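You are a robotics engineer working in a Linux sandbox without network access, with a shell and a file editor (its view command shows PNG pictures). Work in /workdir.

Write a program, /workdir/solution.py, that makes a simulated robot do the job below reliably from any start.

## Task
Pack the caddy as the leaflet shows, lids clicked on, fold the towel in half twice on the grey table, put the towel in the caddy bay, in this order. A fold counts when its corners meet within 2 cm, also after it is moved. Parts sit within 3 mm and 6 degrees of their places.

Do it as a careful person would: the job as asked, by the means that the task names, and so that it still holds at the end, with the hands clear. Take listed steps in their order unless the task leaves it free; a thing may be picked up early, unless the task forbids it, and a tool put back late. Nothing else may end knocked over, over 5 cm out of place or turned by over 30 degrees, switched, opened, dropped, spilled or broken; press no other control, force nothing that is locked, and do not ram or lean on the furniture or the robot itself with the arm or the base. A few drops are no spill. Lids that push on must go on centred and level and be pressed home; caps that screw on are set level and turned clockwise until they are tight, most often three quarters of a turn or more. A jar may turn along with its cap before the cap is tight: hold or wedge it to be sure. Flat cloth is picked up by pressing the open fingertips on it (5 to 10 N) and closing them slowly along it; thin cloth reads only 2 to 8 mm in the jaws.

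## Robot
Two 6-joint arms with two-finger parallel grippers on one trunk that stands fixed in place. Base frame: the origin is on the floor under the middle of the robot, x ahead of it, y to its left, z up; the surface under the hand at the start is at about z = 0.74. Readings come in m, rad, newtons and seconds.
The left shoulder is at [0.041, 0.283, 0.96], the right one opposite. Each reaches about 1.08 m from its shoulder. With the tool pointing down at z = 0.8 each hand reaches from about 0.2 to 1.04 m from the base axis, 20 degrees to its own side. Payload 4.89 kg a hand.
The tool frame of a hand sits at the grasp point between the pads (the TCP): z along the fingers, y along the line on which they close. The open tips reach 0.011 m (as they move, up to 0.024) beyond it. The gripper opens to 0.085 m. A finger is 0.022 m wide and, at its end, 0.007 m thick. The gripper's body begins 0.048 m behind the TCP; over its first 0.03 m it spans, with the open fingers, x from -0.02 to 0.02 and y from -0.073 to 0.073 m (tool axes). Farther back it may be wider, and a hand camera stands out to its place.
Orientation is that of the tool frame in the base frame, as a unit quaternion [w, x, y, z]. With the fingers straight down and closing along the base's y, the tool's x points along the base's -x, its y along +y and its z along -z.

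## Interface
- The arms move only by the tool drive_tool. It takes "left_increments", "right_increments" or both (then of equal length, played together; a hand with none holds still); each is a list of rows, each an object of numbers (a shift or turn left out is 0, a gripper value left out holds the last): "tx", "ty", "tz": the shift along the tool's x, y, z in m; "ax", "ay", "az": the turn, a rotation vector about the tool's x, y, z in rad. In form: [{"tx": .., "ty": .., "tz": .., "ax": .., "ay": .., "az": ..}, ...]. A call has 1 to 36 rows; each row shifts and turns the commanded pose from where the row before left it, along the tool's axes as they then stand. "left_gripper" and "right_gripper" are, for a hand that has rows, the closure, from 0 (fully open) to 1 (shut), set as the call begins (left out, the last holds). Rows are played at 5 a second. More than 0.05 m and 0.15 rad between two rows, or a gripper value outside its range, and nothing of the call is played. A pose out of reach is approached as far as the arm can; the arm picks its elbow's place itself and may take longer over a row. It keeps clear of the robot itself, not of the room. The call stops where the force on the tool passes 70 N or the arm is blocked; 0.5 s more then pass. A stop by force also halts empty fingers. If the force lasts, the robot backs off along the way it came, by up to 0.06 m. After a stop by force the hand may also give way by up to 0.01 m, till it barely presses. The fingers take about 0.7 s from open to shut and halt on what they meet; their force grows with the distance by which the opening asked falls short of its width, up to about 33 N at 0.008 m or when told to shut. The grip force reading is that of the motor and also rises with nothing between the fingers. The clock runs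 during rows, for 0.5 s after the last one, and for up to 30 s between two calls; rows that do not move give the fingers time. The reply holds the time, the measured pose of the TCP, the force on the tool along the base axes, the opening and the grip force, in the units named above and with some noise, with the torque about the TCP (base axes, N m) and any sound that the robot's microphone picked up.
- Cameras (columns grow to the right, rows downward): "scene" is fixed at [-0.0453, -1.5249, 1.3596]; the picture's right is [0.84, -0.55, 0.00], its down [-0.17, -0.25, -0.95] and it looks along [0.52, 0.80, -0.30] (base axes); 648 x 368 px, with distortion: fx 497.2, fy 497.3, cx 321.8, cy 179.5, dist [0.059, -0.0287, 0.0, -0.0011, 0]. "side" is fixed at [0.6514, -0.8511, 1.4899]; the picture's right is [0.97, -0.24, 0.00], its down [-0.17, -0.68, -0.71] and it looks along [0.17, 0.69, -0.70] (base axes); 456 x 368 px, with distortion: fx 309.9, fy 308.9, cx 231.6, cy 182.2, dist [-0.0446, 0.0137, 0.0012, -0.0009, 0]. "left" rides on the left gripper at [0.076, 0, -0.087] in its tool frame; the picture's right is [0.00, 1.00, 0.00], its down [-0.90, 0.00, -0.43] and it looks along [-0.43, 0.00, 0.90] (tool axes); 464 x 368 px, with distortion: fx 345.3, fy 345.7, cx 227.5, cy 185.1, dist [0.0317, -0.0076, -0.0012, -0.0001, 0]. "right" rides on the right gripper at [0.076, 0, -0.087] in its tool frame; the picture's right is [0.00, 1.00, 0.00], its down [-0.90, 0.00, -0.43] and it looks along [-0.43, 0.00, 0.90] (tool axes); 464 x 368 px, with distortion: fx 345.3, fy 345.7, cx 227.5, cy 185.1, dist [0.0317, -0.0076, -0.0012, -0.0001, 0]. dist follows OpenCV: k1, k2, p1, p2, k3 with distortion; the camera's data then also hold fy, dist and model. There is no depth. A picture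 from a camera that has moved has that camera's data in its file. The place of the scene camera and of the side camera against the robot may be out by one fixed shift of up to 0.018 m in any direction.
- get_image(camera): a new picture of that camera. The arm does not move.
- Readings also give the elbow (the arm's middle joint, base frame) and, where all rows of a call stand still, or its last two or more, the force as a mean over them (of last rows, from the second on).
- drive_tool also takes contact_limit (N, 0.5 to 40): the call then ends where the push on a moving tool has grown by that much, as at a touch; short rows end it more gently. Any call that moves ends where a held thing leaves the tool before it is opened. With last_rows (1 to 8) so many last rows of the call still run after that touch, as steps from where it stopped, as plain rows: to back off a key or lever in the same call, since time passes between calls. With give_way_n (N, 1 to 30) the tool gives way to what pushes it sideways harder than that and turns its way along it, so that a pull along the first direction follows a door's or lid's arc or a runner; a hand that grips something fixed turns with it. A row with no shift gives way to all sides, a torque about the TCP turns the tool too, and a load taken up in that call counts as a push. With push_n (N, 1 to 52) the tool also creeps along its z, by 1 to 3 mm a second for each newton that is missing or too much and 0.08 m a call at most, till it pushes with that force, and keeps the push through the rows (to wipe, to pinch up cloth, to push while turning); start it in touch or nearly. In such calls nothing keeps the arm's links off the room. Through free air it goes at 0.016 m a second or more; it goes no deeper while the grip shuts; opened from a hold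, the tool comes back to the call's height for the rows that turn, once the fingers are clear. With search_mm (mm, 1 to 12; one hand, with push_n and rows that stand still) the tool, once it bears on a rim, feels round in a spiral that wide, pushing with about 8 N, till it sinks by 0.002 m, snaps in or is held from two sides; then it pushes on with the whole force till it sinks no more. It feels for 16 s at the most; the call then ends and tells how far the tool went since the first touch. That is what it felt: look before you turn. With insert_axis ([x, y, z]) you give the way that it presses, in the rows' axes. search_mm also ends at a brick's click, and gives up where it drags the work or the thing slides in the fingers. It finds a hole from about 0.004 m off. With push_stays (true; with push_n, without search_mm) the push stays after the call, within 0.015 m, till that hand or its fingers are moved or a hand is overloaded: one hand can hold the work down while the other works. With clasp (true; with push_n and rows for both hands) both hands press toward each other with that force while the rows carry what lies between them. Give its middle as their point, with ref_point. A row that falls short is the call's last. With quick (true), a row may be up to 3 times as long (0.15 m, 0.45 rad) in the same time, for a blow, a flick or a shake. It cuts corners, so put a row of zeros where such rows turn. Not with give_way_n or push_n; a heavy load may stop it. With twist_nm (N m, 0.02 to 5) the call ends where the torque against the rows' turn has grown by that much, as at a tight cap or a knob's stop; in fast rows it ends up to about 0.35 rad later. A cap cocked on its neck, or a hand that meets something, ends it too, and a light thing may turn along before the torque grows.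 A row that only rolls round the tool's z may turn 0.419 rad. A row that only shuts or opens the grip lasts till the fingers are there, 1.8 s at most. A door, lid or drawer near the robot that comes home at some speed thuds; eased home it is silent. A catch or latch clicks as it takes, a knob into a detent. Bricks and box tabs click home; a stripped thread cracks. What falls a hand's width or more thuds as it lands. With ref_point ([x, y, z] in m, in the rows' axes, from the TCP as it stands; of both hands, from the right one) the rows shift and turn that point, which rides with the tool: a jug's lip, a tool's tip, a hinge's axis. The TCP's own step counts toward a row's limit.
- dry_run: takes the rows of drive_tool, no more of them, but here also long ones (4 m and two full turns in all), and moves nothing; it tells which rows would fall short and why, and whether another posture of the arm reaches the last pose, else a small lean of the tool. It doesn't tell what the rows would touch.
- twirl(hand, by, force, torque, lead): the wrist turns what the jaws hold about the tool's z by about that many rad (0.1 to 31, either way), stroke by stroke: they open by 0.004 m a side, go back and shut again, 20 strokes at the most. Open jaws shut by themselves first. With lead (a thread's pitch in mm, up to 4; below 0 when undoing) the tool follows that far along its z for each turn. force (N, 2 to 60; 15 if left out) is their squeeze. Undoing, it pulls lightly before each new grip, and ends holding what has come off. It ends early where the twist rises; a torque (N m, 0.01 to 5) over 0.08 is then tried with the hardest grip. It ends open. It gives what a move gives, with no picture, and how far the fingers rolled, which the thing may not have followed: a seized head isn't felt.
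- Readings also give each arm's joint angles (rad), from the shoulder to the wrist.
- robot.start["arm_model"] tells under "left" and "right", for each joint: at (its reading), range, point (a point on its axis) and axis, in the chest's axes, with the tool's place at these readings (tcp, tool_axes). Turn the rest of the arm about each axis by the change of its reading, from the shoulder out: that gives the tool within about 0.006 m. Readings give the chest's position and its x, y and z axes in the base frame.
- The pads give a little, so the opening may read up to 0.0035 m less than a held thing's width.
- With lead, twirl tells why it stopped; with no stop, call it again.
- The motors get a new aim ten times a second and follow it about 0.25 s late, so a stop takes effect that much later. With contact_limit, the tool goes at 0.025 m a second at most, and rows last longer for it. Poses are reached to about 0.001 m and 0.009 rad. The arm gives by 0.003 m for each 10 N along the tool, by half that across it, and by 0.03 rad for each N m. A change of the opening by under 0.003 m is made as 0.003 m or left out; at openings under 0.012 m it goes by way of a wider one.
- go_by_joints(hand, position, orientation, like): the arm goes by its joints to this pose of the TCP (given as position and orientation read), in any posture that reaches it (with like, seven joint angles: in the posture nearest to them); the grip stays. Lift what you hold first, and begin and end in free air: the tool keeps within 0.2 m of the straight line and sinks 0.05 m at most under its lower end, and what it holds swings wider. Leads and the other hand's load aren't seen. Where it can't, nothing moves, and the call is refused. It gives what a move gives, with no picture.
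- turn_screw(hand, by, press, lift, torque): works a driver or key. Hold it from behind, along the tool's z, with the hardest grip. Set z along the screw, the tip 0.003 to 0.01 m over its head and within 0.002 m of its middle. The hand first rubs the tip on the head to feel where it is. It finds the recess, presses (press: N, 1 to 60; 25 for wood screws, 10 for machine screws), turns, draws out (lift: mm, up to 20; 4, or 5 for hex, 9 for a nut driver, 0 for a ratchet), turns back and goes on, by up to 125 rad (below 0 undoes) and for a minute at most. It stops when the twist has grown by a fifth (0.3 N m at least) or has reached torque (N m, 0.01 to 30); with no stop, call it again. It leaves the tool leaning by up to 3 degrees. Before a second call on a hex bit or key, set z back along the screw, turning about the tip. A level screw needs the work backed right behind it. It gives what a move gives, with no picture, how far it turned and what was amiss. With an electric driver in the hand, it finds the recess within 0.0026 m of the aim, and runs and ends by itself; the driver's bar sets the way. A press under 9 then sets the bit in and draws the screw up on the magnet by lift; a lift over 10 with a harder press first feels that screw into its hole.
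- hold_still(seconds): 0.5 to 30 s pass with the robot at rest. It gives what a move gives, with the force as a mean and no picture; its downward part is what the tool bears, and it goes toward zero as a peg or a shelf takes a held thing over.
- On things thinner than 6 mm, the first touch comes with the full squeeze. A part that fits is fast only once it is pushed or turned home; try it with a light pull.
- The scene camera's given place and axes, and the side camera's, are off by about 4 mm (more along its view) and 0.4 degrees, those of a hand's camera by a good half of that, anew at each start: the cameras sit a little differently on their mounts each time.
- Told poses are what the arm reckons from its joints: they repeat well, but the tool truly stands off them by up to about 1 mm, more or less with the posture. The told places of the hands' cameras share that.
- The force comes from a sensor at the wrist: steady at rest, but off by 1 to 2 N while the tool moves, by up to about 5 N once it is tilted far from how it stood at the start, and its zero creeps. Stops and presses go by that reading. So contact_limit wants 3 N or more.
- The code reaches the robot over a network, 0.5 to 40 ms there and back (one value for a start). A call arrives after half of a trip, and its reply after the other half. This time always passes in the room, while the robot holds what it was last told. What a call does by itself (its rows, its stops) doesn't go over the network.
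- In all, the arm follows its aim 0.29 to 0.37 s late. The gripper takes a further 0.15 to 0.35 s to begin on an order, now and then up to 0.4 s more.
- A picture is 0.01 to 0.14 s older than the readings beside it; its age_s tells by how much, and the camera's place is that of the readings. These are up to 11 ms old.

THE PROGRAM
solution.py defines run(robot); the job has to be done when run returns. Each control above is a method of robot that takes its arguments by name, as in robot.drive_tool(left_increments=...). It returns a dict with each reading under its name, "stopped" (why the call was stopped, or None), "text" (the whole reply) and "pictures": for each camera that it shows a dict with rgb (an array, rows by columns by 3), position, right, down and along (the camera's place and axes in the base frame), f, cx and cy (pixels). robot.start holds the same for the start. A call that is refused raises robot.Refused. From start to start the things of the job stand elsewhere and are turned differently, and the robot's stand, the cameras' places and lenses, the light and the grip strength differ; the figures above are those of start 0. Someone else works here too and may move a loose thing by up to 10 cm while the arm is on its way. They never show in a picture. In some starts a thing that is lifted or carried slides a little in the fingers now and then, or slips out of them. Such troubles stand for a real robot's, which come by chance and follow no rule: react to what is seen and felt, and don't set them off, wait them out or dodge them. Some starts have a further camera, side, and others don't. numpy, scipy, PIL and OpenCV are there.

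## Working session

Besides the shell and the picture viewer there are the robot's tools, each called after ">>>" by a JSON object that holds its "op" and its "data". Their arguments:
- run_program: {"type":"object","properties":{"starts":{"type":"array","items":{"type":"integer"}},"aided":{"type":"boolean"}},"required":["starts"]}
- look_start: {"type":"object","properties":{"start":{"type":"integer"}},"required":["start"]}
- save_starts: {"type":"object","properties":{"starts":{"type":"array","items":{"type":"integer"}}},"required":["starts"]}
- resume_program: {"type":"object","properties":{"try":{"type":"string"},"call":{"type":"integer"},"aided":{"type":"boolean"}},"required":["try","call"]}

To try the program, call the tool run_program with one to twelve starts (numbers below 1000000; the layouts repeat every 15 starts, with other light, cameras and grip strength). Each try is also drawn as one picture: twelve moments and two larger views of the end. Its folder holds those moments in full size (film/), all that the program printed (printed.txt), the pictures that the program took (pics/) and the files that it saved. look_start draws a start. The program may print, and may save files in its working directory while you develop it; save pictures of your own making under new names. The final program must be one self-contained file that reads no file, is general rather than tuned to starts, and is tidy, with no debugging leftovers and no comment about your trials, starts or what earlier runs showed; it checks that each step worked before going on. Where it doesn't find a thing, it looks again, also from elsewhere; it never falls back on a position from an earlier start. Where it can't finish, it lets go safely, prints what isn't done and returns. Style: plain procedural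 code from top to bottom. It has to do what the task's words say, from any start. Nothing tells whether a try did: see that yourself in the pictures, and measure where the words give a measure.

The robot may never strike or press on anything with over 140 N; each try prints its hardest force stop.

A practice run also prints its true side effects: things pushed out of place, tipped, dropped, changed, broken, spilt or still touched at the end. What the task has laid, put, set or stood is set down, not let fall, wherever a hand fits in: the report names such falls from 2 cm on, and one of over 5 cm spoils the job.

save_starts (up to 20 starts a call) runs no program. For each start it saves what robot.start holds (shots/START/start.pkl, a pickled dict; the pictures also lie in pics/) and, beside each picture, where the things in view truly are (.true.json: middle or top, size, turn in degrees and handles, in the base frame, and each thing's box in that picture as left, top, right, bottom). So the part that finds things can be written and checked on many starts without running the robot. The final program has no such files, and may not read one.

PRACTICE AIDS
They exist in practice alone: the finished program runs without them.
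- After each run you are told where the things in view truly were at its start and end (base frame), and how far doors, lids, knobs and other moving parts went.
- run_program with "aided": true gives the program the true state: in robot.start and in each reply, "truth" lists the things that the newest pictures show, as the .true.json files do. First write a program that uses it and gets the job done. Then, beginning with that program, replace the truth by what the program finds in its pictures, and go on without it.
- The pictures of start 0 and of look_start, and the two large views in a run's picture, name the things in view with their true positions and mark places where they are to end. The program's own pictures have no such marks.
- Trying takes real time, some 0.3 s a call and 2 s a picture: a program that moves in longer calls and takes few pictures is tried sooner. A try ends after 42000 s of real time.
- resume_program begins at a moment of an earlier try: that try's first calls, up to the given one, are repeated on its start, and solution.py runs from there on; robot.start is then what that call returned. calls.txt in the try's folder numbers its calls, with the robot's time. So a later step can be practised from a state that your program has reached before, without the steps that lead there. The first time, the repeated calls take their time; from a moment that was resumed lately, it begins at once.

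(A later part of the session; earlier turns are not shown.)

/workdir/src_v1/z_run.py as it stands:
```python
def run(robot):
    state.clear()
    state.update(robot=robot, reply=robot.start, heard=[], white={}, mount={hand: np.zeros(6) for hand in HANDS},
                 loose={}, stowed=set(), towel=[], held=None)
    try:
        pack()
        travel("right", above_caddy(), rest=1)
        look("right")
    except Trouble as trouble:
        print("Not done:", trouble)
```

```bash
cd /workdir; cat src/e_towel.py
```

```text
# ---------------------------------------------------------------- handling cloth

def cloth_pose(hand, point, height, yaw, lean=(0.0, 0.0), opening=0.004):
    """The pose with the fingertips at a height over a table point, leaning outward as far as the reach needs."""
    pose = np.array([*point[:2], TABLE + height, *lean, yaw])
    outward = unit(pose[:2] - PAN_AXIS[hand][:2])
    for _ in range(50):
        if spare_reach(hand, backed(pose, tip_reach(opening))) >= 0.012:
            break
        pose[3:5] += DEGREE * outward
    return within_reach(hand, backed(pose, tip_reach(opening)), 0.008)


def level_pose(point, height, roll, opening):
    """The nearly level pose, one finger over the other, with the lower fingertip at a height over a table point."""
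    middle = np.array([*point, TABLE + height]) + opening / 2 * np.array([np.cos(LEVEL), 0.0, np.sin(LEVEL)])
    return backed(np.array([*middle, LEVEL, 0.0, roll]), tip_reach(opening))


def holding_hem(hem, roll, layers=0, opening=AJAR):
    """The pose of a hand that has the towel's hem between its fingers, over so many layers of cloth."""
    return level_pose(hem + (HEM_DEPTH, 0.0), 0.0105 + layers * LAYER, roll, opening)


def over(hand, height):
    """The hand's pose with the fingertips at least this high."""
    return cloth_pose(hand, tips_of(hand), max(height, tips_of(hand)[2] - TABLE), pose_of(hand)[5])


def stand_by(hand):
    """Where a hand waits while the other works on the towel."""
    return pose_at((0.47, state["middle"] + 0.05 + SIDE[hand] * 0.4, 1.02), -SIDE[hand] * 55 * DEGREE, 20 * DEGREE)


def alone(hand, *poses, opening=FULL_OPENING):
    """Bring one empty hand through poses over the towel while the other stands by."""
    other = HANDS[hand == "left"]
    move_hands({hand: [over(hand, 0.2), *poses], other: [over(other, 0.2)] + [stand_by(other)] * len(poses)},
               openings={hand: opening, other: FULL_OPENING}, rest=1)


def survey(hand, point, height):
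    """One hand's view of the towel from over a point."""
    alone(hand, cloth_pose(hand, np.array(point), height, 0.0))
    return look(hand)


def edge_near(hand, point, way, aside):
    """Where the hand's camera sees the towel's edge stand out farthest against a direction, near a point."""
    points, seen = towel_outline(look(hand))
    ahead, across = relative((*point, bearing(way)), points).T
    near = seen & (np.abs(ahead) < 0.045) & (np.abs(across) < aside)
    if not near.any():
        raise Trouble("the towel isn't where it was seen")
    return points[near & (ahead < ahead[near].min() + 0.0015)].mean(0)


def pinch(hand, point, way, about, bite, aside=0.03):
    """Pinch the towel at a point of its edge: one finger holds it down while the other sweeps the edge up against it.

    The way leads into the cloth, and the hand's yaw stays near the one given.
    """
    opening, yaw = bite + 0.016, about + wrapped(bearing(way) - np.pi / 2 - about, np.pi)
    move(hand, over(hand, 0.13), cloth_pose(hand, point, 0.13, yaw), opening=FULL_OPENING, rest=1)
    edge = edge_near(hand, point, way, aside)
    note("close look", (edge - point) * 1000)

    def jaws(width, height, tilt=0.0):
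        return cloth_pose(hand, edge + (bite - width / 2 * np.cos(tilt)) * way, height - width / 2 * np.sin(tilt),
                          yaw, tilt * way, width)

    move(hand, jaws(opening, 0.06), jaws(opening, 0.04), opening=opening)
    if not feel(hand, jaws(opening, 0.016), 6.0, 0.005):
        feel(hand, jaws(opening, -0.001), 6.0, 0.003)
    thick = tips_of(hand)[2] - TABLE
    note("pressed", thick, reading(hand, "force"))
    for width in np.linspace(opening, 0.0, 5)[int(thick < 0.0045):]:
        tilt = np.arcsin(np.clip((thick - 0.002) / (width + 0.007), 0.0, 0.4))
        follow({hand: [jaws(width, thick, tilt)]}, rest=1, push_n=7, openings={hand: width})
    state["pinching"].add(hand)
    peek("pinched")
    check_grips()


def take_hem(hems, rolls, opening):
    """Grip the towel by its faces where its hem overhangs the table: the lower finger goes under it and lifts it."""
    edge, paths = state["edge"] - 0.005, {}
    for hand, (x, y) in hems.items():
        stops = ((x - 0.04, 0.03), (x - 0.035, -0.034), (edge, -0.034))
        paths[hand] = [over(hand, 0.12), cloth_pose(hand, (edge - 0.02, y), 0.14, rolls[hand], (LEVEL / 2, 0.0)),
                       *(level_pose((ahead, y), height, rolls[hand], opening) for ahead, height in stops)]
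    move_hands(paths, openings=dict.fromkeys(hems, opening), step=0.03, rest=1)
    peek("under")
    move_hands({hand: [level_pose((edge, hem[1]), 0.0105, rolls[hand], opening),
                       holding_hem(hem, rolls[hand], opening=opening)] for hand, hem in hems.items()}, step=0.012)
    wait(hems, 1, AJAR)
    move_hands({hand: [holding_hem(hem, rolls[hand])] for hand, hem in hems.items()})
    wait(hems, 1, 0.0)
    state["pinching"] |= set(hems)
    peek("clasped", list(hems))
    check_grips()


def leave_hem(hands):
    state["pinching"] -= set(hands)
    wait(hands, 1, AJAR)
    peek("opened")
    move_hands({hand: [shifted(pose_of(hand), (-0.055, 0.0, 0.0))] for hand in hands}, step=0.014)


def check_grips():
    note("holding", [(hand, reading(hand, "opening"), reading(hand, "force")) for hand in state["pinching"]])
    if any(reading(hand, "opening") < 0.001 for hand in state["pinching"]):
        raise Trouble("the towel isn't in the fingers")


def haul(paths, step=0.04, rest=0):
    """Move the hands that hold the towel."""
    if not follow(paths, step=step, rest=rest):
        raise Trouble("the towel slipped or caught: " + state["reply"]["stopped"])
    check_grips()


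def unpinch(hands, away=(0.0, 0.0, 0.03), opening=0.05):
    state["pinching"] -= set(hands)
    wait(hands, 1, opening)
    move_hands({hand: [shifted(pose_of(hand), away)] for hand in hands}, step=0.015)


def lay_off():
    """Lay the towel on the table from whichever hand still holds it."""
    holding = [hand for hand in HANDS if hand in state["pinching"] and reading(hand, "opening") > 0.001][:1]
    for hand in state["pinching"] - set(holding):
        set_jaws(hand, 0.05)
    state["pinching"] = set(holding)
    for hand in holding:
        other, y = HANDS[hand == "left"], state["middle"]
        move(other, over(other, 0.2), stand_by(other))
        move(hand, over(hand, 0.5), cloth_pose(hand, (0.76, y - 0.04), 0.5, 0.0),
             cloth_pose(hand, (0.76, y + 0.22), 0.03, 0.0))
        unpinch([hand])


def abreast(span, y, yaws, stops):
    """Paths for both hands side by side; each stop is an x, a height and a tilt away from the robot."""
    return {hand: [cloth_pose(hand, (x, y + SIDE[hand] * span / 2), height, yaw * DEGREE, (tilt * DEGREE, 0.0))
                   for x, height, tilt in stops] for hand, yaw in zip(HANDS, yaws)}


def drape(span, drop, y, yaws, hems, height):
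    """Holding two corners a span apart, let the towel hang before the table, then draw it out over the edge.

    The hems are the x at which its lower end is to lie, on the left and on the right.
    """
    haul({hand: [over(hand, 0.12)] for hand in HANDS})
    edge, top = state["edge"], max(drop + 0.03, 0.34)
    haul(abreast(span, y, yaws, [(edge + 0.05, top, 0), (edge - 0.08, top, 0), (edge - 0.08, drop - 0.1, 0)]), rest=1)
    peek("hang2")
    haul({hand: abreast(span, y, yaws, [(edge + 0.1, drop / 2.5, 0), (hem + drop - 0.05, height + 0.02, 0),
                                        (hem + drop, height, 0)])[hand] for hand, hem in zip(HANDS, hems)}, 0.035)
    peek("draped")


# ---------------------------------------------------------------- spreading the towel

def pull_out(points):
    """Lift the towel out of the caddy by its middle and lay it on the table."""
    caddy = state["caddy"]
    spot = placed(caddy, np.clip(relative(caddy, points.mean(0)), (-0.05, -0.085), (0.02, 0.085)))
    alone("right", *(cloth_pose("right", spot, height, caddy[2]) for height in (0.25, 0.08)), opening=0.06)
    feel("right", cloth_pose("right", spot, 0.004, caddy[2], opening=0.06), 6.0)
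    for width in (0.04, 0.02, 0.0):
        wait(["right"], 2, width, push_n=7)
    state["pinching"].add("right")
    haul({"right": [over("right", 0.08), cloth_pose("right", spot - (0.04, 0.0), 0.5, 0.0)]}, 0.02)
    lay_off()


def inward(points, tip):
    """The way into the cloth from a corner of its outline."""
    return unit(unit(points[np.abs(length(points - tip) - 0.03) < 0.005] - tip).mean(0))


def flaw(corner):
    """How unlike a flat corner of the towel a corner of its outline is."""
    return abs(corner["angle"] - 88 * DEGREE) / 3 + 150 * corner["crooked"] + 10 * (corner["tip"][0] < state["edge"] + 0.008)


def trail():
    """Let the towel hang from the left hand and draw it out along the table; gives its outline and its trailing end."""
    y, here = state["middle"] + 0.06, tips_of("left")
    move("right", stand_by("right"))
    haul({"left": [over("left", 0.06), cloth_pose("left", (0.72, here[1] - 0.08), DIAGONAL + 0.01, 0.0),
                   cloth_pose("left", (0.7, y - 0.18), DIAGONAL + 0.01, 0.0)]}, rest=3)
    haul({"left": [cloth_pose("left", (0.7, y - 0.16), DIAGONAL - 0.05, 0.0), cloth_pose("left", (0.72, y - 0.07), DIAGONAL - 0.08, 0.0),
                   cloth_pose("left", (0.8, y + 0.25), 0.11, 0.0), cloth_pose("left", (0.82, y + 0.32), 0.04, 0.0)]})
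    move("right", cloth_pose("right", (0.66, y - 0.07), 0.28, 0.0), rest=1)
    points, seen = towel_outline(look("right"))
    peek("trailed")
    return points, points[np.argmax(length(points - tips_of("left")[:2]) * seen)]


def lay_triangle(points, tip):
    """With the trailing end in the right hand, drape the towel over its diagonal.

    Gives its outline then, and the corners that lie clear on the robot's side of the diagonal, from the left hand on.
    """
    span = DIAGONAL - 2 * BITE - 0.018
    pinch("right", tip, inward(points, tip), 30 * DEGREE, BITE)
    drape(span, 0.21, state["middle"] + span / 2 - 0.11, (-30, 30), [state["edge"] + 0.05] * 2, 0.012)
    unpinch(["right"])
    held = tips_of("left")
    haul({"left": [cloth_pose("left", held, 0.02, 0.0, (0.0, -20 * DEGREE))],
          "right": [cloth_pose("right", (0.66, held[1] - 0.24), 0.28, 0.0)]}, rest=1)
    wait(["right"], 1, FULL_OPENING)
    points, seen = towel_outline(look("right"))
    note("triangle corners", [(corner["tip"], length(corner["tip"] - held[:2]), round(corner["angle"] / DEGREE), round(flaw(corner), 2)) for corner in towel_corners(points, seen)])
    tips = [corner["tip"] for corner in towel_corners(points, seen) if flaw(corner) < 0.4
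            and abs(corner["angle"] - np.pi / 2) < 12 * DEGREE and corner["tip"][0] < held[0] - 0.1]
    return points, sorted(tips, key=lambda tip: length(tip - held[:2]))


def spread(points, seen, setbacks):
    """Find two corners across the towel, from them the two of a short side, and lay it out by those."""
    corners = sorted(towel_corners(points, seen), key=flaw)
    note("heap corners", [(corner["tip"], round(corner["angle"] / DEGREE), round(flaw(corner), 2)) for corner in corners])
    tip = corners[setbacks // 2 % len(corners)]["tip"] if corners else points[np.argmax(points[:, 1])]
    for _ in range(4):
        pinch("left", tip, inward(points, tip), 45 * DEGREE, BITE)
        points, tip = trail()
        note("trail length", length(tip - tips_of("left")[:2]), tip)
        if length(tip - tips_of("left")[:2]) > DIAGONAL - BITE - 0.04:
            points, tips = lay_triangle(points, tip)
            if tips:
                tip = tips[0]
                if 0.19 < length(tip - tips_of("left")[:2]) < 0.27:
                    break
            else:
                points, tip = trail()
        unpinch(["left"])
        move("right", stand_by("right"))
    else:
        raise Trouble("can't make out a short side of the towel")
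    beneath = length(tip - tips_of("left")[:2]) < (0.224, 0.232, 0.215)[setbacks % 3]
    note("beneath", beneath, length(tip - tips_of("left")[:2]))
    inset, hem = BITE / np.sqrt(2), state["edge"] - OVERHANG - 0.002
    pinch("right", tip, inward(points, tip), 60 * DEGREE, BITE)
    drape(TOWEL_WIDTH - 2 * inset - 0.006, TOWEL_LENGTH - inset, state["middle"], (-60 if beneath else 60, 70),
          (hem - 0.014, hem), 0.012)
    unpinch(HANDS)


# ---------------------------------------------------------------- folding

def lies_open(points, seen):
    """Whether the towel lies spread out, with a short side along the table's edge."""
    left, right = (points[np.argmax(points @ (-1, SIDE[hand]))] for hand in HANDS)
    area = cv2.contourArea(points.astype(np.float32)) / (TOWEL_LENGTH * TOWEL_WIDTH)
    note("near corners", left, right, length(left - right), "area", area)
    off = np.abs((left + right) / 2 - (state["edge"] - OVERHANG, state["middle"]))
    return (area > 0.72 and abs(length(left - right) - TOWEL_WIDTH + 0.01) < 0.03 and abs(left[0] - right[0]) < 0.045
            and np.all(off < (0.06, 0.05)))


def nudge(hand, corner, by):
    """Draw one side of the open towel away from the robot, or toward it, with a fingertip near its leading end."""
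    spot = np.array([state["edge"] + (0.3 if by > 0 else 0.02 - by), corner[1] - SIDE[hand] * 0.03])
    spot[0] = max(spot[0], corner[0] + 0.02)
    alone(hand, *(cloth_pose(hand, spot, height, 0.0) for height in (0.07, 0.03)), opening=0.0)
    feel(hand, cloth_pose(hand, spot, -0.001, 0.0), 4.0)
    follow({hand: [shifted(pose_of(hand), (by, 0.0, 0.0))]}, step=0.006, push_n=5)


def stroke_hem(hand, corners):
    """Turn a dog-ear out: the other hand holds the hem, and this one's nearly shut fingers run along it and off it."""
    insets = {side: 0.08 if side == hand else HEM_INSET for side in HANDS}
    take_hem({side: corners[side] - (0.0, SIDE[side] * insets[side]) for side in HANDS}, ROLLS, 0.065)
    state["pinching"].remove(hand)
    set_jaws(hand, GAP[0])
    peek("ajar")
    move(hand, shifted(pose_of(hand), (0.0, SIDE[hand] * 0.11, 0.0)), step=0.008)
    peek("stroked")
    leave_hem(HANDS)


def overhanging_corners():
    """See to it that the near hem of the open towel hangs flat and a little over the table's edge; gives its corners.

    It is seen aslant from the front, so that a hem that droops looks as long as it is.
    """
    for allowed in (0.007, 0.007, 0.009, 0.011, 0.013, 0.013):
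        outline = towel_outline(survey("right", (state["edge"] - 0.08, state["middle"] + 0.02), 0.22))
        corners = {hand: square_corner(*outline, (-1, SIDE[hand])) for hand in HANDS}
        note("hem corners", corners)
        peek("hem", ["right"])
        misses = np.array([state["edge"] - OVERHANG - 0.008 - corners[hand][0] for hand in HANDS])
        ears = [hand for hand in HANDS if dog_eared(*outline, (-1, SIDE[hand]))]
        if max(np.abs(misses).max(), np.ptp(misses)) > allowed:
            for hand, miss in zip(HANDS, misses):
                if abs(miss) > 0.0035:
                    nudge(hand, corners[hand], miss)
        elif ears:
            stroke_hem(ears[0], corners)
        else:
            return corners
    raise Trouble("the towel's hem doesn't come to lie flat over the table's edge")


def first_fold():
    """Take the near corners, draw the towel out by them, and bring them back over the other two."""
    corners = overhanging_corners()
    y, edge, span = state["middle"], state["edge"], TOWEL_WIDTH - 2 * HEM_INSET
    take_hem({hand: corners[hand] - (0.0, SIDE[hand] * HEM_INSET) for hand in HANDS}, ROLLS, 0.065)
    longer = np.zeros(2)
    for allowed in (0.006, 0.008, 0.011):
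        drape(span, TOWEL_LENGTH - HEM_DEPTH - 0.008, y, (-90, 90), edge - OVERHANG + 0.008 + longer, 0.035)
        haul(abreast(span, y, (-90, 90), [(edge + 0.3, 0.07, 0), (edge + 0.2, 0.125, 0), (edge + 0.125, 0.125, 0),
                                          (edge + 0.06, 0.1, 15), (edge + 0.015, 0.055, 40)]), 0.03, 1)
        seen = [(*towel_outline(look(hand)), (-1, SIDE[hand])) for hand in HANDS]
        if any(dog_eared(*corner) for corner in seen):
            raise Trouble("a corner of the towel is turned in")
        left, right = lower = np.array([square_corner(*corner, 0.03) for corner in seen])
        note("lower corners", lower.tolist())
        peek("back")
        misses = edge - OVERHANG - lower[:, 0]
        longer += np.clip(misses, -0.03, 0.03)
        if max(np.abs(misses).max(), np.ptp(misses)) < allowed and abs(left[1] - right[1] - TOWEL_WIDTH - 0.003) < 0.014:
            break
    else:
        raise Trouble("the towel doesn't come to lie straight")
    y, xs = right[1] + TOWEL_WIDTH / 2 + 0.001, lower[:, 0] + 0.002 - np.clip(longer, -0.008, 0.008)
    haul({hand: [holding_hem(np.array([x, y + SIDE[hand] * span / 2]), ROLLS[hand], 1)] for hand, x in zip(HANDS, xs)},
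         0.015, 1)
    peek("over")
    leave_hem(HANDS)


def folded_corners(view, folds, facing=0.0, z=TABLE + LAYER):
    """Check the folded towel and give its outline's corners: near right, far right, far left, near left.

    Its hems lie at the near end when one faces along the heading given.
    """
    points, seen = towel_outline(view, z)
    frame = (0.0, 0.0, facing + wrapped(cv2.minAreaRect(points.astype(np.float32))[2] * DEGREE - facing, np.pi / 2))
    corners = placed(frame, [square_corner(relative(frame, points), seen, way)
                             for way in ((-1, -1), (1, -1), (1, 1), (-1, 1))])
    sides, width = length(corners - np.roll(corners, -1, 0)), TOWEL_WIDTH / folds
    ways = unit(corners[[1, 3]] - corners[0])
    ledges = [ledge(view, z, corners[0], *pair) for pair in (ways, ways[::-1])]
    note("rectangle", sides, "ledges", np.array(ledges), "angle", wrapped(frame[2] - facing) / DEGREE)
    if np.any(np.abs(sides - (0.213, width + 0.008, 0.213, width - 0.007)) > (0.02, 0.025, 0.02, 0.03)):
        raise Trouble("the towel isn't folded in half")
    if np.hypot(*ledges) > 0.018:
        raise Trouble("the towel's corners don't meet")
    return corners


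def second_fold(corners):
    """Turn the left half of the folded towel over onto the right half, like a page."""
    near_right, far_right, far_left, near_left = corners
    leftward, away = unit(near_left - near_right), unit(far_left - near_left)
    inset, depth = INSET(), 0.022
    move("right", over("right", 0.3))
    take_hem({"left": near_left - inset * leftward}, {"left": np.pi / 2}, 0.07)
    if reading("left", "opening") > 0.00525:
        leave_hem(["left"])
        inset += 0.016
        take_hem({"left": near_left - inset * leftward}, {"left": np.pi / 2}, 0.07)
    for bite in (0.04, 0.046, 0.052):
        pinch("right", far_left - depth * away, -leftward, 0.0, bite, 0.006)
        if reading("right", "opening") > 0.0055:
            break
        unpinch(["right"], opening=bite + 0.025)
    else:
        raise Trouble("can't pinch both layers of the towel")
    goals = {"left": holding_hem(near_right + (inset + 0.008) * leftward - 0.004 * away, -np.pi / 2, 2),
             "right": cloth_pose("right", far_right - depth * away + (bite - 0.005) * leftward, 0.024, pose_of("right")[5],
                                 15 * DEGREE * leftward)}
    paths = {}
    for hand, goal in goals.items():
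        start = pose_of(hand)
        bow = np.array([-0.008 * (hand == "right"), 0.0, 0.39 * abs(goal[1] - start[1]), 0.0, 0.0, 0.0])
        paths[hand] = []
        for angle in np.linspace(0, np.pi, 13)[1:]:
            pose = start + (1 - np.cos(angle)) / 2 * (goal - start) + np.sin(angle) * bow
            pose[5] = start[5] + angle / np.pi * (goal - start)[5]
            paths[hand].append(pose)
    haul(paths, rest=1)
    peek("over")
    unpinch(["right"], (*(-0.055 * leftward), 0.02), bite + 0.01)
    move("right", over("right", 0.15))
    peek("far let go", ["right"])
    leave_hem(["left"])


def stow_towel(corners):
    """Take the folded towel by its hem and draw it over the wall into the bay, the same side up."""
    caddy, inset = state["caddy"], 0.03
    take_hem({"right": corners[0] + inset * unit(corners[3] - corners[0])}, {"right": -np.pi / 2}, 0.08)
    if reading("right", "opening") < 0.0079:
        raise Trouble("not all four layers of the towel reach its corner")
    y, lean = tips_of("right")[1], 40 * DEGREE * heading(caddy[2] + np.pi / 2)

    def in_bay(along, height, share):
        return cloth_pose("right", placed(caddy, (TOWEL_WIDTH / 4 - 0.005 - inset, along)), height, caddy[2], share * lean)

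    low = 0.02
    while clearance(obstacles(), "right", in_bay(-0.073, low, 1.0), 0.032) < 0.003:
        low += 0.002
    note("low", low)
    haul({"right": [cloth_pose("right", (state["edge"] + 0.025, y), 0.09, -np.pi / 2, (45 * DEGREE, 0.0)),
                    cloth_pose("right", (state["edge"] + 0.085, y), 0.21, -np.pi / 2),
                    in_bay(max(relative(caddy, (0.7, y))[1], 0.22), 0.22, 0.0)]}, 0.03, 1)
    stops = [(0.19, 0.2, 0.2), (0.1, 0.16, 0.6), (0.03, 0.12, 0.9), (-0.04, low + 0.025, 1.0), (-0.073, low, 1.0)]
    haul({"right": [in_bay(*stop) for stop in stops]}, 0.02, 1)
    peek("in bay")
    state["pinching"] = set()
    wait(["right"], 1, 0.032)
    move("right", raised(backed(pose_of("right"), 0.05), 0.005), step=0.012)
    view = view_from(pose_at((*placed(caddy, (0.095, -0.09)), 1.06), caddy[2], -20 * DEGREE))
    peek("end", ["right"])
    folded_corners(view, 2, caddy[2] + np.pi / 2, TABLE + 4 * LAYER)
    if np.any(np.abs(relative(caddy, towel_outline(view, TABLE + 4 * LAYER)[0])) > (0.106, 0.146)):
        raise Trouble("the towel hangs over the bay's wall")


def towel_on_table():
    """See where the towel lies, and get it out of the caddy if it is in there; gives the y of its middle."""
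    move_hands({"left": [over("left", 0.2), overview_pose("left")], "right": [over("right", 0.2), above_caddy()]},
               openings=dict.fromkeys(HANDS, FULL_OPENING), rest=1)
    points = find_towel(look("right"), 0.01)
    if points is not None and np.all(np.abs(relative(state["caddy"], points)) < (0.085, 0.13), axis=1).sum() > 15:
        pull_out(points)
        peek("pulled out")
        return state["middle"] + 0.05
    points = find_towel(look("left"), 0.01)
    if points is None:
        points = search_for("towel", lambda view: find_towel(view, 0.01))
    return points[:, 1].mean()


def fold_and_stow():
    state["middle"] = y = max(0.02, placed(state["caddy"], [(-0.096, 0.1375), (0.165, 0.1375)])[:, 1].max() + 0.24)
    state["towel"] = []
    x = state["edge"] + 0.03
    for setbacks in range(9):
        try:
            lay_off()
            outline = towel_outline(survey("left", (x, towel_on_table()), 0.48))
            peek("survey", ["left"])
            if setbacks % 3 == 2 or not lies_open(*outline):
                spread(*outline, setbacks)
                if not lies_open(*towel_outline(survey("left", (x, y), 0.48))):
                    raise Trouble("the towel doesn't lie open")
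            first_fold()
            view = survey("right", (x, y), 0.24)
            peek("fold1", ["right"])
            second_fold(folded_corners(view, 1))
            view = survey("right", (x, y - 0.12), 0.2)
            peek("fold2", ["right"])
            stow_towel(folded_corners(view, 2))
            return
        except Trouble as trouble:
            print("Trying again:", trouble)
    raise Trouble("gave up on the towel after several tries")
```

```bash
cd /workdir; cat src/x10.py src/x_st.py | cut -c1-300; ls runs/023_start96; cat runs/023_start96/log.txt | grep -v "stops so far" | cut -c1-260; cat src/z_run.py; cat src/b_motion.py
```

```text
_run0=_run
def _run(robot):
    if robot.start['t']<1: return _run0(robot)
    state.clear(); state.update(_ST); state.update(robot=robot,reply=robot.start); CAP[0]=robot.start['t']+100
    try:
        for gap in (0.0065,0.004):
            GAP[0]=gap
            outline=towel_outline(survey("right",(state["edge"]-0.08,state["middle"]+0.02),0.22)); peek('hem',['right'])
            corners={hand:square_corner(*outline,(-1,SIDE[hand])) for hand in HANDS}; print(corners,dog_eared(*outline,(-1,-1)))
            if not dog_eared(*outline,(-1,-1)): return
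            stroke_hem('right',corners)
        survey("right",(state["edge"]-0.08,state["middle"]+0.02),0.22); peek('hem',['right'])
    except Trouble as t: print('TROUBLE',t)
import base64,zlib
_ST=_pk.loads(zlib.decompress(base64.b64decode(b'eJyVVF1IFFEUXt2dcUWt0BKTHqSM7CELM00RhlxMbZdtMVSCQseZu3vHZme22VlsK00JLe2ClTeIsIcsLSLCgiLFmIiCelFJqUCwNKkHI7KHJAjtzoySoCt1H879me+c893vnDuNtisTNosx6nEGoiBgFR6jOGPOTwtKbAAjqg4KKsAGQBF8UMUoWQr5A+HMKk5WQKY/JKoCqyhsGKP4KgVwshRUlRCn4g7ibCAxipF4E9KBnZZm7Iiqwed
002_right_survey.pkl
003_right_hem.png
005_scene_under.png
010_left_clasped.png
011_right_clasped.png
012_scene_clasped.png
014_scene_ajar.png
016_scene_stroked.png
018_scene_opened.png
021_right_survey.pkl
022_right_hem.png
024_scene_under.png
029_left_clasped.png
030_right_clasped.png
031_scene_clasped.png
033_scene_ajar.png
035_scene_stroked.png
037_scene_opened.png
040_right_survey.pkl
041_right_hem.png
calls.txt
film
film.png
log.txt
pics
printed.txt
solution.py
[ 925.0 c3] PEEK hem [[591, -48, -10], [577, 199, -16], [978, 195, 3], [980, -65, 3]] d [247, 457, 390, 401, 482, 260] open 0.9600 top 10 tips []
[ 925.0 c3] {'left': array([0.562 , 0.1997]), 'right': array([ 0.5643, -0.077 ])} True
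[ 932.1 c5] PEEK under [[591, -48, -10], [577, 199, -16], [978, 195, 3], [980, -65, 3]] d [247, 457, 390, 401, 482, 260] open 0.9600 top 10 tips []
[ 937.6 c12] PEEK clasped [[590, -38, 6], [573, 196, 28], [978, 195, 3], [980, -65, 3]] d [236, 453, 391, 406, 484, 260] open 0.9600 top 32 tips [[594, 165, 23], [595, 3, 23]]
[ 937.6 c12] holding [('right', array(0.0027), array([3.3, 2.4, 0.1])), ('left', array(0.0027), array([-3.3,  3. , -0.4]))]
[ 939.2 c14] PEEK ajar [[588, -40, 2], [573, 196, 28], [978, 195, 3], [980, -65, 3]] d [238, 455, 393, 406, 484, 260] open 0.9600 top 32 tips [[594, 165, 23]]
[ 942.7 c16] PEEK stroked [[590, -46, 2], [573, 195, 28], [978, 195, 3], [980, -66, 3]] d [243, 457, 391, 406, 484, 261] open 0.9700 top 32 tips [[593, 165, 23]]
[ 944.0 c18] PEEK opened [[590, -46, 1], [569, 195, 17], [978, 195, 3], [980, -66, 3]] d [242, 457, 391, 409, 487, 261] open 0.9700 top 23 tips []
[ 951.0 c22] PEEK hem [[590, -46, 1], [577, 200, -16], [978, 195, 3], [980, -66, 3]] d [247, 457, 391, 401, 483, 261] open 0.9600 top 15 tips []
[ 951.0 c22] {'left': array([0.5617, 0.2   ]), 'right': array([ 0.573, -0.078])} True
[ 958.0 c24] PEEK under [[590, -46, 1], [577, 200, -16], [978, 195, 3], [980, -66, 3]] d [247, 457, 391, 401, 483, 261] open 0.9600 top 15 tips []
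[ 963.5 c31] PEEK clasped [[595, -39, 14], [573, 195, 28], [978, 195, 3], [980, -66, 3]] d [235, 449, 386, 406, 484, 261] open 0.9600 top 35 tips [[593, 166, 23], [604, 2, 23]]
[ 963.5 c31] holding [('right', array(0.0027), array([ 2.8,  2.4, -0.1])), ('left', array(0.0027), array([-3.1,  3.2,  0.3]))]
[ 965.1 c33] PEEK ajar [[594, -38, 13], [573, 195, 28], [978, 195, 3], [980, -66, 3]] d [234, 449, 387, 406, 484, 261] open 0.9600 top 35 tips [[593, 166, 23]]
[ 969.4 c35] PEEK stroked [[591, -40, -6], [575, 196, 29], [969, 201, 3], [978, -68, 3]] d [239, 448, 388, 395, 482, 269] open 0.9700 top 31 tips [[593, 166, 23]]
[ 970.9 c37] PEEK opened [[591, -40, -6], [569, 194, 17], [969, 201, 3], [978, -68, 3]] d [236, 448, 388, 400, 486, 269] open 0.9700 top 23 tips []
[ 977.9 c41] PEEK hem [[591, -40, -6], [578, 199, -19], [969, 201, 3], [978, -68, 3]] d [240, 448, 388, 392, 481, 269] open 0.9600 top 9 tips []
[ 977.9 c41] wall 296.3662

# ---------------------------------------------------------------- the job

def stand_clear():
    move_hands({hand: [over(hand, 0.3)] for hand in HANDS}, step=0.02)


def run(robot):
    state.clear()
    state.update(robot=robot, reply=robot.start, heard="", white={}, mount={hand: np.zeros(6) for hand in HANDS},
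                 racked=[], failed=[], filled=[], fallen={}, loose={}, stowed=set(), mouth={}, towel=[], held=None,
                 pinching=set())
    steps = [(take_stock, "finding the caddy and reading the leaflet"), (pack_dividers, "putting in the dividers"),
             (pack_bottles, "putting in the bottles"), (pack_lids, "clicking the lids on"),
             (pack_watch, "putting in the stopwatch"), (fold_and_stow, "folding the towel and laying it in the bay")]
    try:
        while steps:
            steps[0][0]()
            steps.pop(0)
    except Trouble as trouble:
        print("Stopped:", trouble)
        print("Not done:", "; ".join(name for _, name in steps))
        for step in (let_go, lay_off, stand_clear):
            with suppress(Trouble):
                step()
# ---------------------------------------------------------------- moving

def reading(hand, name):
    return np.array(state["reply"][f"{hand}_{name}"], float)


def pose_of(hand):
    w, x, y, z = reading(hand, "orientation")
    return pose_from(reading(hand, "position"), Rotation.from_quat([x, y, z, w]).as_matrix())


def tips_of(hand):
    return backed(pose_of(hand), -tip_reach(reading(hand, "opening")))[:3]


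def row_between(first, second):
    axes = tool_axes(first)
    turn = Rotation.from_matrix(axes.T @ tool_axes(second)).as_rotvec()
    values = [*(axes.T @ (second[:3] - first[:3])), *turn]
    return {name: float(value) for name, value in zip(("tx", "ty", "tz", "ax", "ay", "az"), values)}


def note_slip():
    """Keep in mind where the held thing was lost, and break the step off."""
    held, state["held"] = state["held"], None
    if held["thing"] not in state["stowed"]:
        state["loose"].pop(held["thing"], None)
        state["fallen"][held["thing"]] = tips_of(held["hand"])
    raise Trouble(f"the {name_of(held['thing'])} slipped out of the fingers")


def drive(rows, openings, **options):
    """Play rows for one hand or both; True if they all ran."""
    for hand, opening in openings.items():
        options[hand + "_gripper"] = float(np.clip(1 - opening / FULL_OPENING, 0.0, 1.0))
    for first in range(0, len(next(iter(rows.values()))), 36):
        part = {hand + "_increments": rows[hand][first:first + 36] for hand in rows}
        try:
            state["reply"] = state["robot"].drive_tool(**part, **options)
        except state["robot"].Refused as refusal:
            raise Trouble(f"a move was refused: {refusal}") from None
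        state["heard"] += " ".join(line for line in state["reply"]["text"].splitlines() if line.startswith("heard"))
        if state["held"] and "left the tool" in str(state["reply"]["stopped"]):
            note_slip()
        if state["reply"]["stopped"]:
            return False
    return True


def follow(paths, step=0.045, rest=0, openings=None, **options):
    """Take each hand through its poses, in step with the other; True if nothing stopped them."""
    now = {hand: pose_of(hand) for hand in paths}
    rows = {hand: [] for hand in paths}
    for goals in zip(*paths.values()):
        changes = {hand: goal - now[hand] for hand, goal in zip(paths, goals)}
        count = 1
        for goal, change in zip(goals, changes.values()):
            lean = max(length(goal[3:5]), length((goal - change)[3:5]))
            turn = np.hypot(length(change[3:5]), change[5]) * (1 + 0.12 * lean)
            count = max(count, int(np.ceil(max(length(change[:3]) / step, turn / 0.135))))
        for hand, change in changes.items():
            poses = [now[hand] + change * k / count for k in range(count + 1)]
            rows[hand] += [row_between(a, b) for a, b in zip(poses, poses[1:])]
            now[hand] = poses[-1]
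    rows = {hand: rows[hand] + [{"tx": 0.0}] * rest for hand in rows}
    return drive(rows, openings or {}, **options)


def move_hands(paths, **options):
    """Go through free air and make sure that the hands got there."""
    while not follow(paths, **options):
        if "left the tool" not in state["reply"]["stopped"]:
            raise Trouble("a move was stopped: " + state["reply"]["stopped"])
    for hand, path in paths.items():
        if length(pose_of(hand)[:3] - path[-1][:3]) > 0.02:
            raise Trouble(f"the {hand} hand fell short of its goal")


def move(hand, *poses, opening=None, **options):
    move_hands({hand: poses}, openings={} if opening is None else {hand: opening}, **options)


def settle(hand, pose):
    """Take out what is left between the hand and a pose close by."""
    for _ in range(3):
        if length(pose_of(hand)[:2] - pose[:2]) < 0.00025:
            break
        move(hand, pose, rest=1)


def feel(hand, pose, limit=5.0, step=0.004):
    """Go slowly toward a pose; True if the hand met something on the way."""
    return not follow({hand: [pose]}, step=step, contact_limit=limit)


def wait(hands, count, opening=None, **options):
    openings = {} if opening is None else {hand: opening for hand in hands}
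    return drive({hand: [{"tx": 0.0}] * count for hand in hands}, openings, **options)


def set_jaws(hand, opening):
    wait([hand], 1, opening)
    return float(reading(hand, "opening"))
```

```bash
cd /workdir; cat src/a_head.py
```

```text
"""Pack the training caddy, fold the towel in half twice and lay it in the caddy's bay.

Lengths are in metres and angles in radians.
A place is (x, y, heading) on the table.
A pose of a hand is (x, y, z, lean x, lean y, yaw): the tool points down, is turned by the yaw
and is then swung by the lean, a level vector that points where the fingertips swing to.
A lie is a 4 x 4 matrix that takes a thing's own frame, about its middle and with z up, to the base frame.
"""
from contextlib import suppress
from itertools import product

import cv2
import numpy as np
from scipy.ndimage import maximum_filter1d, minimum_filter1d, uniform_filter1d
from scipy.optimize import least_squares
from scipy.sparse import coo_matrix
from scipy.sparse.csgraph import dijkstra
from scipy.spatial import ConvexHull, cKDTree
from scipy.spatial.transform import Rotation

TABLE = 0.74
HANDS = ("left", "right")
SIDE = {"left": 1, "right": -1}
DEGREE = np.pi / 180

# The arms and grippers.
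PAN_AXIS = {"left": np.array([0.06, 0.42, 0.96]), "right": np.array([0.06, -0.42, 0.96])}
INWARD = {"left": -0.134, "right": 0.134}
ARM, WRIST, TOOL = 0.817, 0.1, 0.242
FULL_OPENING = 0.085
POINTING_DOWN = np.diag([-1.0, 1.0, -1.0])
UPSIDE_DOWN = np.diag([1.0, -1.0, -1.0, 1.0])

# The caddy, from the middle of its bay: x toward the bottle row, y to the left.
CADDY_FLOOR = TABLE + 0.004
ROW_X, ROW_TOP, PITCH = 0.1286, TABLE + 0.06, 0.068
POCKET = (-0.0253, -0.1635)
BAY_TOP = TABLE + 0.04
RACK_TOP = TABLE + 0.022

# The parts.
DIVIDER_HEIGHT, DIVIDER_GRIP = 0.076, 0.024
BOTTLE_HEIGHT, NECK = 0.14, 0.041
LID_WIDTH, LID_HEIGHT, SPOUT_TOP = 0.047, 0.017, 0.034
LID_SEAT = CADDY_FLOOR + BOTTLE_HEIGHT - 0.012
WATCH_LENGTH, WATCH_WIDTH, WATCH_HEIGHT, DISPLAY_X = 0.064, 0.049, 0.02, 0.0103
COLOURS = ("red", "yellow", "green", "orange")
TOWEL_LENGTH, TOWEL_WIDTH, LAYER = 0.414, 0.274, 0.005
DIAGONAL = np.hypot(TOWEL_LENGTH, TOWEL_WIDTH)
WATCH, DIVIDER = ("stopwatch", "black"), ("divider", "grey")
BOTTLES, LIDS = ([(kind, colour) for colour in COLOURS] for kind in ("bottle", "lid"))

# The grip on the towel's faces where its hem overhangs the table.
LEVEL = 68 * DEGREE
ROLLS = {"left": -np.pi / 2, "right": np.pi / 2}
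OVERHANG, HEM_DEPTH, HEM_INSET, AJAR = 0.019, 0.026, 0.034, 0.028
BITE = 0.038

# The room that the parts take: half sides, rounding and height.
SIZES = {"bottle": (0.0, 0.0, 0.028, BOTTLE_HEIGHT), "lid": (0.0, 0.0, 0.024, SPOUT_TOP),
         "stopwatch": (0.014, 0.006, 0.018, WATCH_HEIGHT)}
MIDDLE = {"bottle": BOTTLE_HEIGHT / 2, "lid": LID_HEIGHT / 2, "stopwatch": WATCH_HEIGHT / 2}

# Hue (degrees), its tolerance, and the least and most saturation.
PAINT = {"red": (358, 8, 0.58, 1.0), "orange": (16, 9, 0.62, 1.0), "yellow": (45, 13, 0.6, 1.0),
         "green": (128, 30, 0.4, 1.0), "blue": (210, 22, 0.27, 1.0), "pink": (343, 20, 0.2, 0.8),
         "brown": (31, 12, 0.35, 0.8)}

state = {}


class Trouble(Exception):
    """A step did not go as meant."""


def name_of(thing):
    return " ".join(thing[::-1])


# ---------------------------------------------------------------- geometry

def heading(angle):
    return np.array([np.cos(angle), np.sin(angle)])


def bearing(vector):
    return np.arctan2(vector[1], vector[0])


def wrapped(angle, period=2 * np.pi):
    return (angle + period / 2) % period - period / 2


def length(vector):
    return np.linalg.norm(vector, axis=-1)


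def unit(vector):
    return vector / np.maximum(length(vector), 1e-12)[..., None]


def placed(place, points):
    """Points of a thing's own frame in the base frame; heights stay as they are."""
    points = np.array(points, float)
    c, s = heading(place[2])
    points[..., :2] = points[..., :2] @ np.array([[c, s], [-s, c]]) + place[:2]
    return points


def relative(place, points):
    """Table points of the base frame in a thing's own frame."""
    return placed((0.0, 0.0, -place[2]), np.asarray(points)[..., :2] - place[:2])


def pose_at(point, yaw=0.0, tilt=0.0):
    """The pose with the TCP at a point and the fingertips swung away from the hand's camera."""
    return np.array([*point, *(tilt * heading(yaw)), yaw], float)


def swing(lean):
    return Rotation.from_rotvec(lean @ [[0.0, -1.0, 0.0], [1.0, 0.0, 0.0]]).as_matrix()


def tool_axes(pose):
    return swing(pose[..., 3:5]) @ Rotation.from_rotvec(pose[..., 5:] * [0.0, 0.0, 1.0]).as_matrix() @ POINTING_DOWN


def pose_from(position, axes):
    lean = unit(axes[:2, 2]) * np.arctan2(length(axes[:2, 2]), -axes[2, 2])
    return np.array([*position, *lean, bearing(-(swing(lean).T @ axes)[:, 0])])


def lie_of(turns, middles):
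    lies = np.zeros((*np.shape(middles)[:-1], 4, 4))
    lies[..., :3, :3], lies[..., :3, 3], lies[..., 3, 3] = turns, middles, 1.0
    return lies


def lying_points(lie, points):
    return points @ lie[:3, :3].T + lie[:3, 3]


def corners_of(kind):
    """The corners of a thing's convex hull in its own frame."""
    if kind == "divider":
        half = [(0.0315, -0.038), (0.0315, 0.018), (0.0157, 0.038)]
        return np.array([(side * x, y, z) for x, z in half for side in (-1, 1) for y in (-0.0015, 0.0015)])
    if kind == "stopwatch":
        half = [(0.0315, 0.013), (0.027, 0.02), (0.008, 0.024), (-0.027, 0.017), (-0.0315, 0.011)]
        return np.array([(x, side * y, z) for x, y in half for side in (-1, 1) for z in (-0.009, 0.009)])
    profile = {"bottle": [(0.028, -0.068), (0.028, 0.042), (NECK / 2, 0.07)],
               "lid": [(LID_WIDTH / 2, -0.008), (LID_WIDTH / 2, 0.008)]}[kind]
    return np.array([(*(radius * heading(k * np.pi / 8)), z) for radius, z in profile for k in range(16)])


def shifted(pose, shift):
    return pose + np.array([*shift, 0.0, 0.0, 0.0])


def raised(pose, by):
    return shifted(pose, (0.0, 0.0, by))


def at_height(pose, z):
    return raised(pose, z - pose[2])


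def backed(pose, by):
    return shifted(pose, -by * tool_axes(pose)[:, 2])


def tip_reach(opening):
    """How far the fingertips stand beyond the TCP."""
    return np.sqrt(0.057 ** 2 - (opening / 2 - 0.005) ** 2) - 0.0325


def tips_at(point, yaw, tilt, opening):
    """The pose that has the middle between the fingertips at a point."""
    return backed(pose_at(point, yaw, tilt), tip_reach(opening))


def outward_yaw(hand, point):
    """The heading of the upright plane in which an arm reaches out to a point."""
    offset = point[:2] - PAN_AXIS[hand][:2]
    return bearing(offset) - np.arcsin(INWARD[hand] / length(offset))


def wrist_joints(hand, pose):
    """The middles of the three wrist joints, from the hand back to the forearm."""
    along = tool_axes(pose)[:, 2]
    last = pose[:3] - TOOL * along
    across = np.array([*heading(outward_yaw(hand, last) + np.pi / 2), 0.0])
    middle = last - WRIST * unit(np.cross(along, across))
    return np.array([last, middle, middle - INWARD[hand] * across])


def spare_reach(hand, pose):
    """How much of the arm's length is left over at a pose; below zero it can't be reached."""
    last, middle, first = wrist_joints(hand, pose)
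    twist = max(np.arccos(np.clip(tool_axes(pose)[:, 0] @ unit(middle - last), -1, 1)), abs(pose[5] - outward_yaw(hand, last)))
    if twist > 165 * DEGREE:
        return -1.0
    return ARM - length(first - PAN_AXIS[hand])


def within_reach(hand, pose, spare=0.012):
    """The pose, drawn toward the shoulder as far as the arm needs it."""
    inward = -unit(pose[:2] - PAN_AXIS[hand][:2])
    for _ in range(150):
        if not -1.0 < spare_reach(hand, pose) < spare:
            break
        pose = shifted(pose, (*(0.003 * inward), 0.0))
    return pose
```

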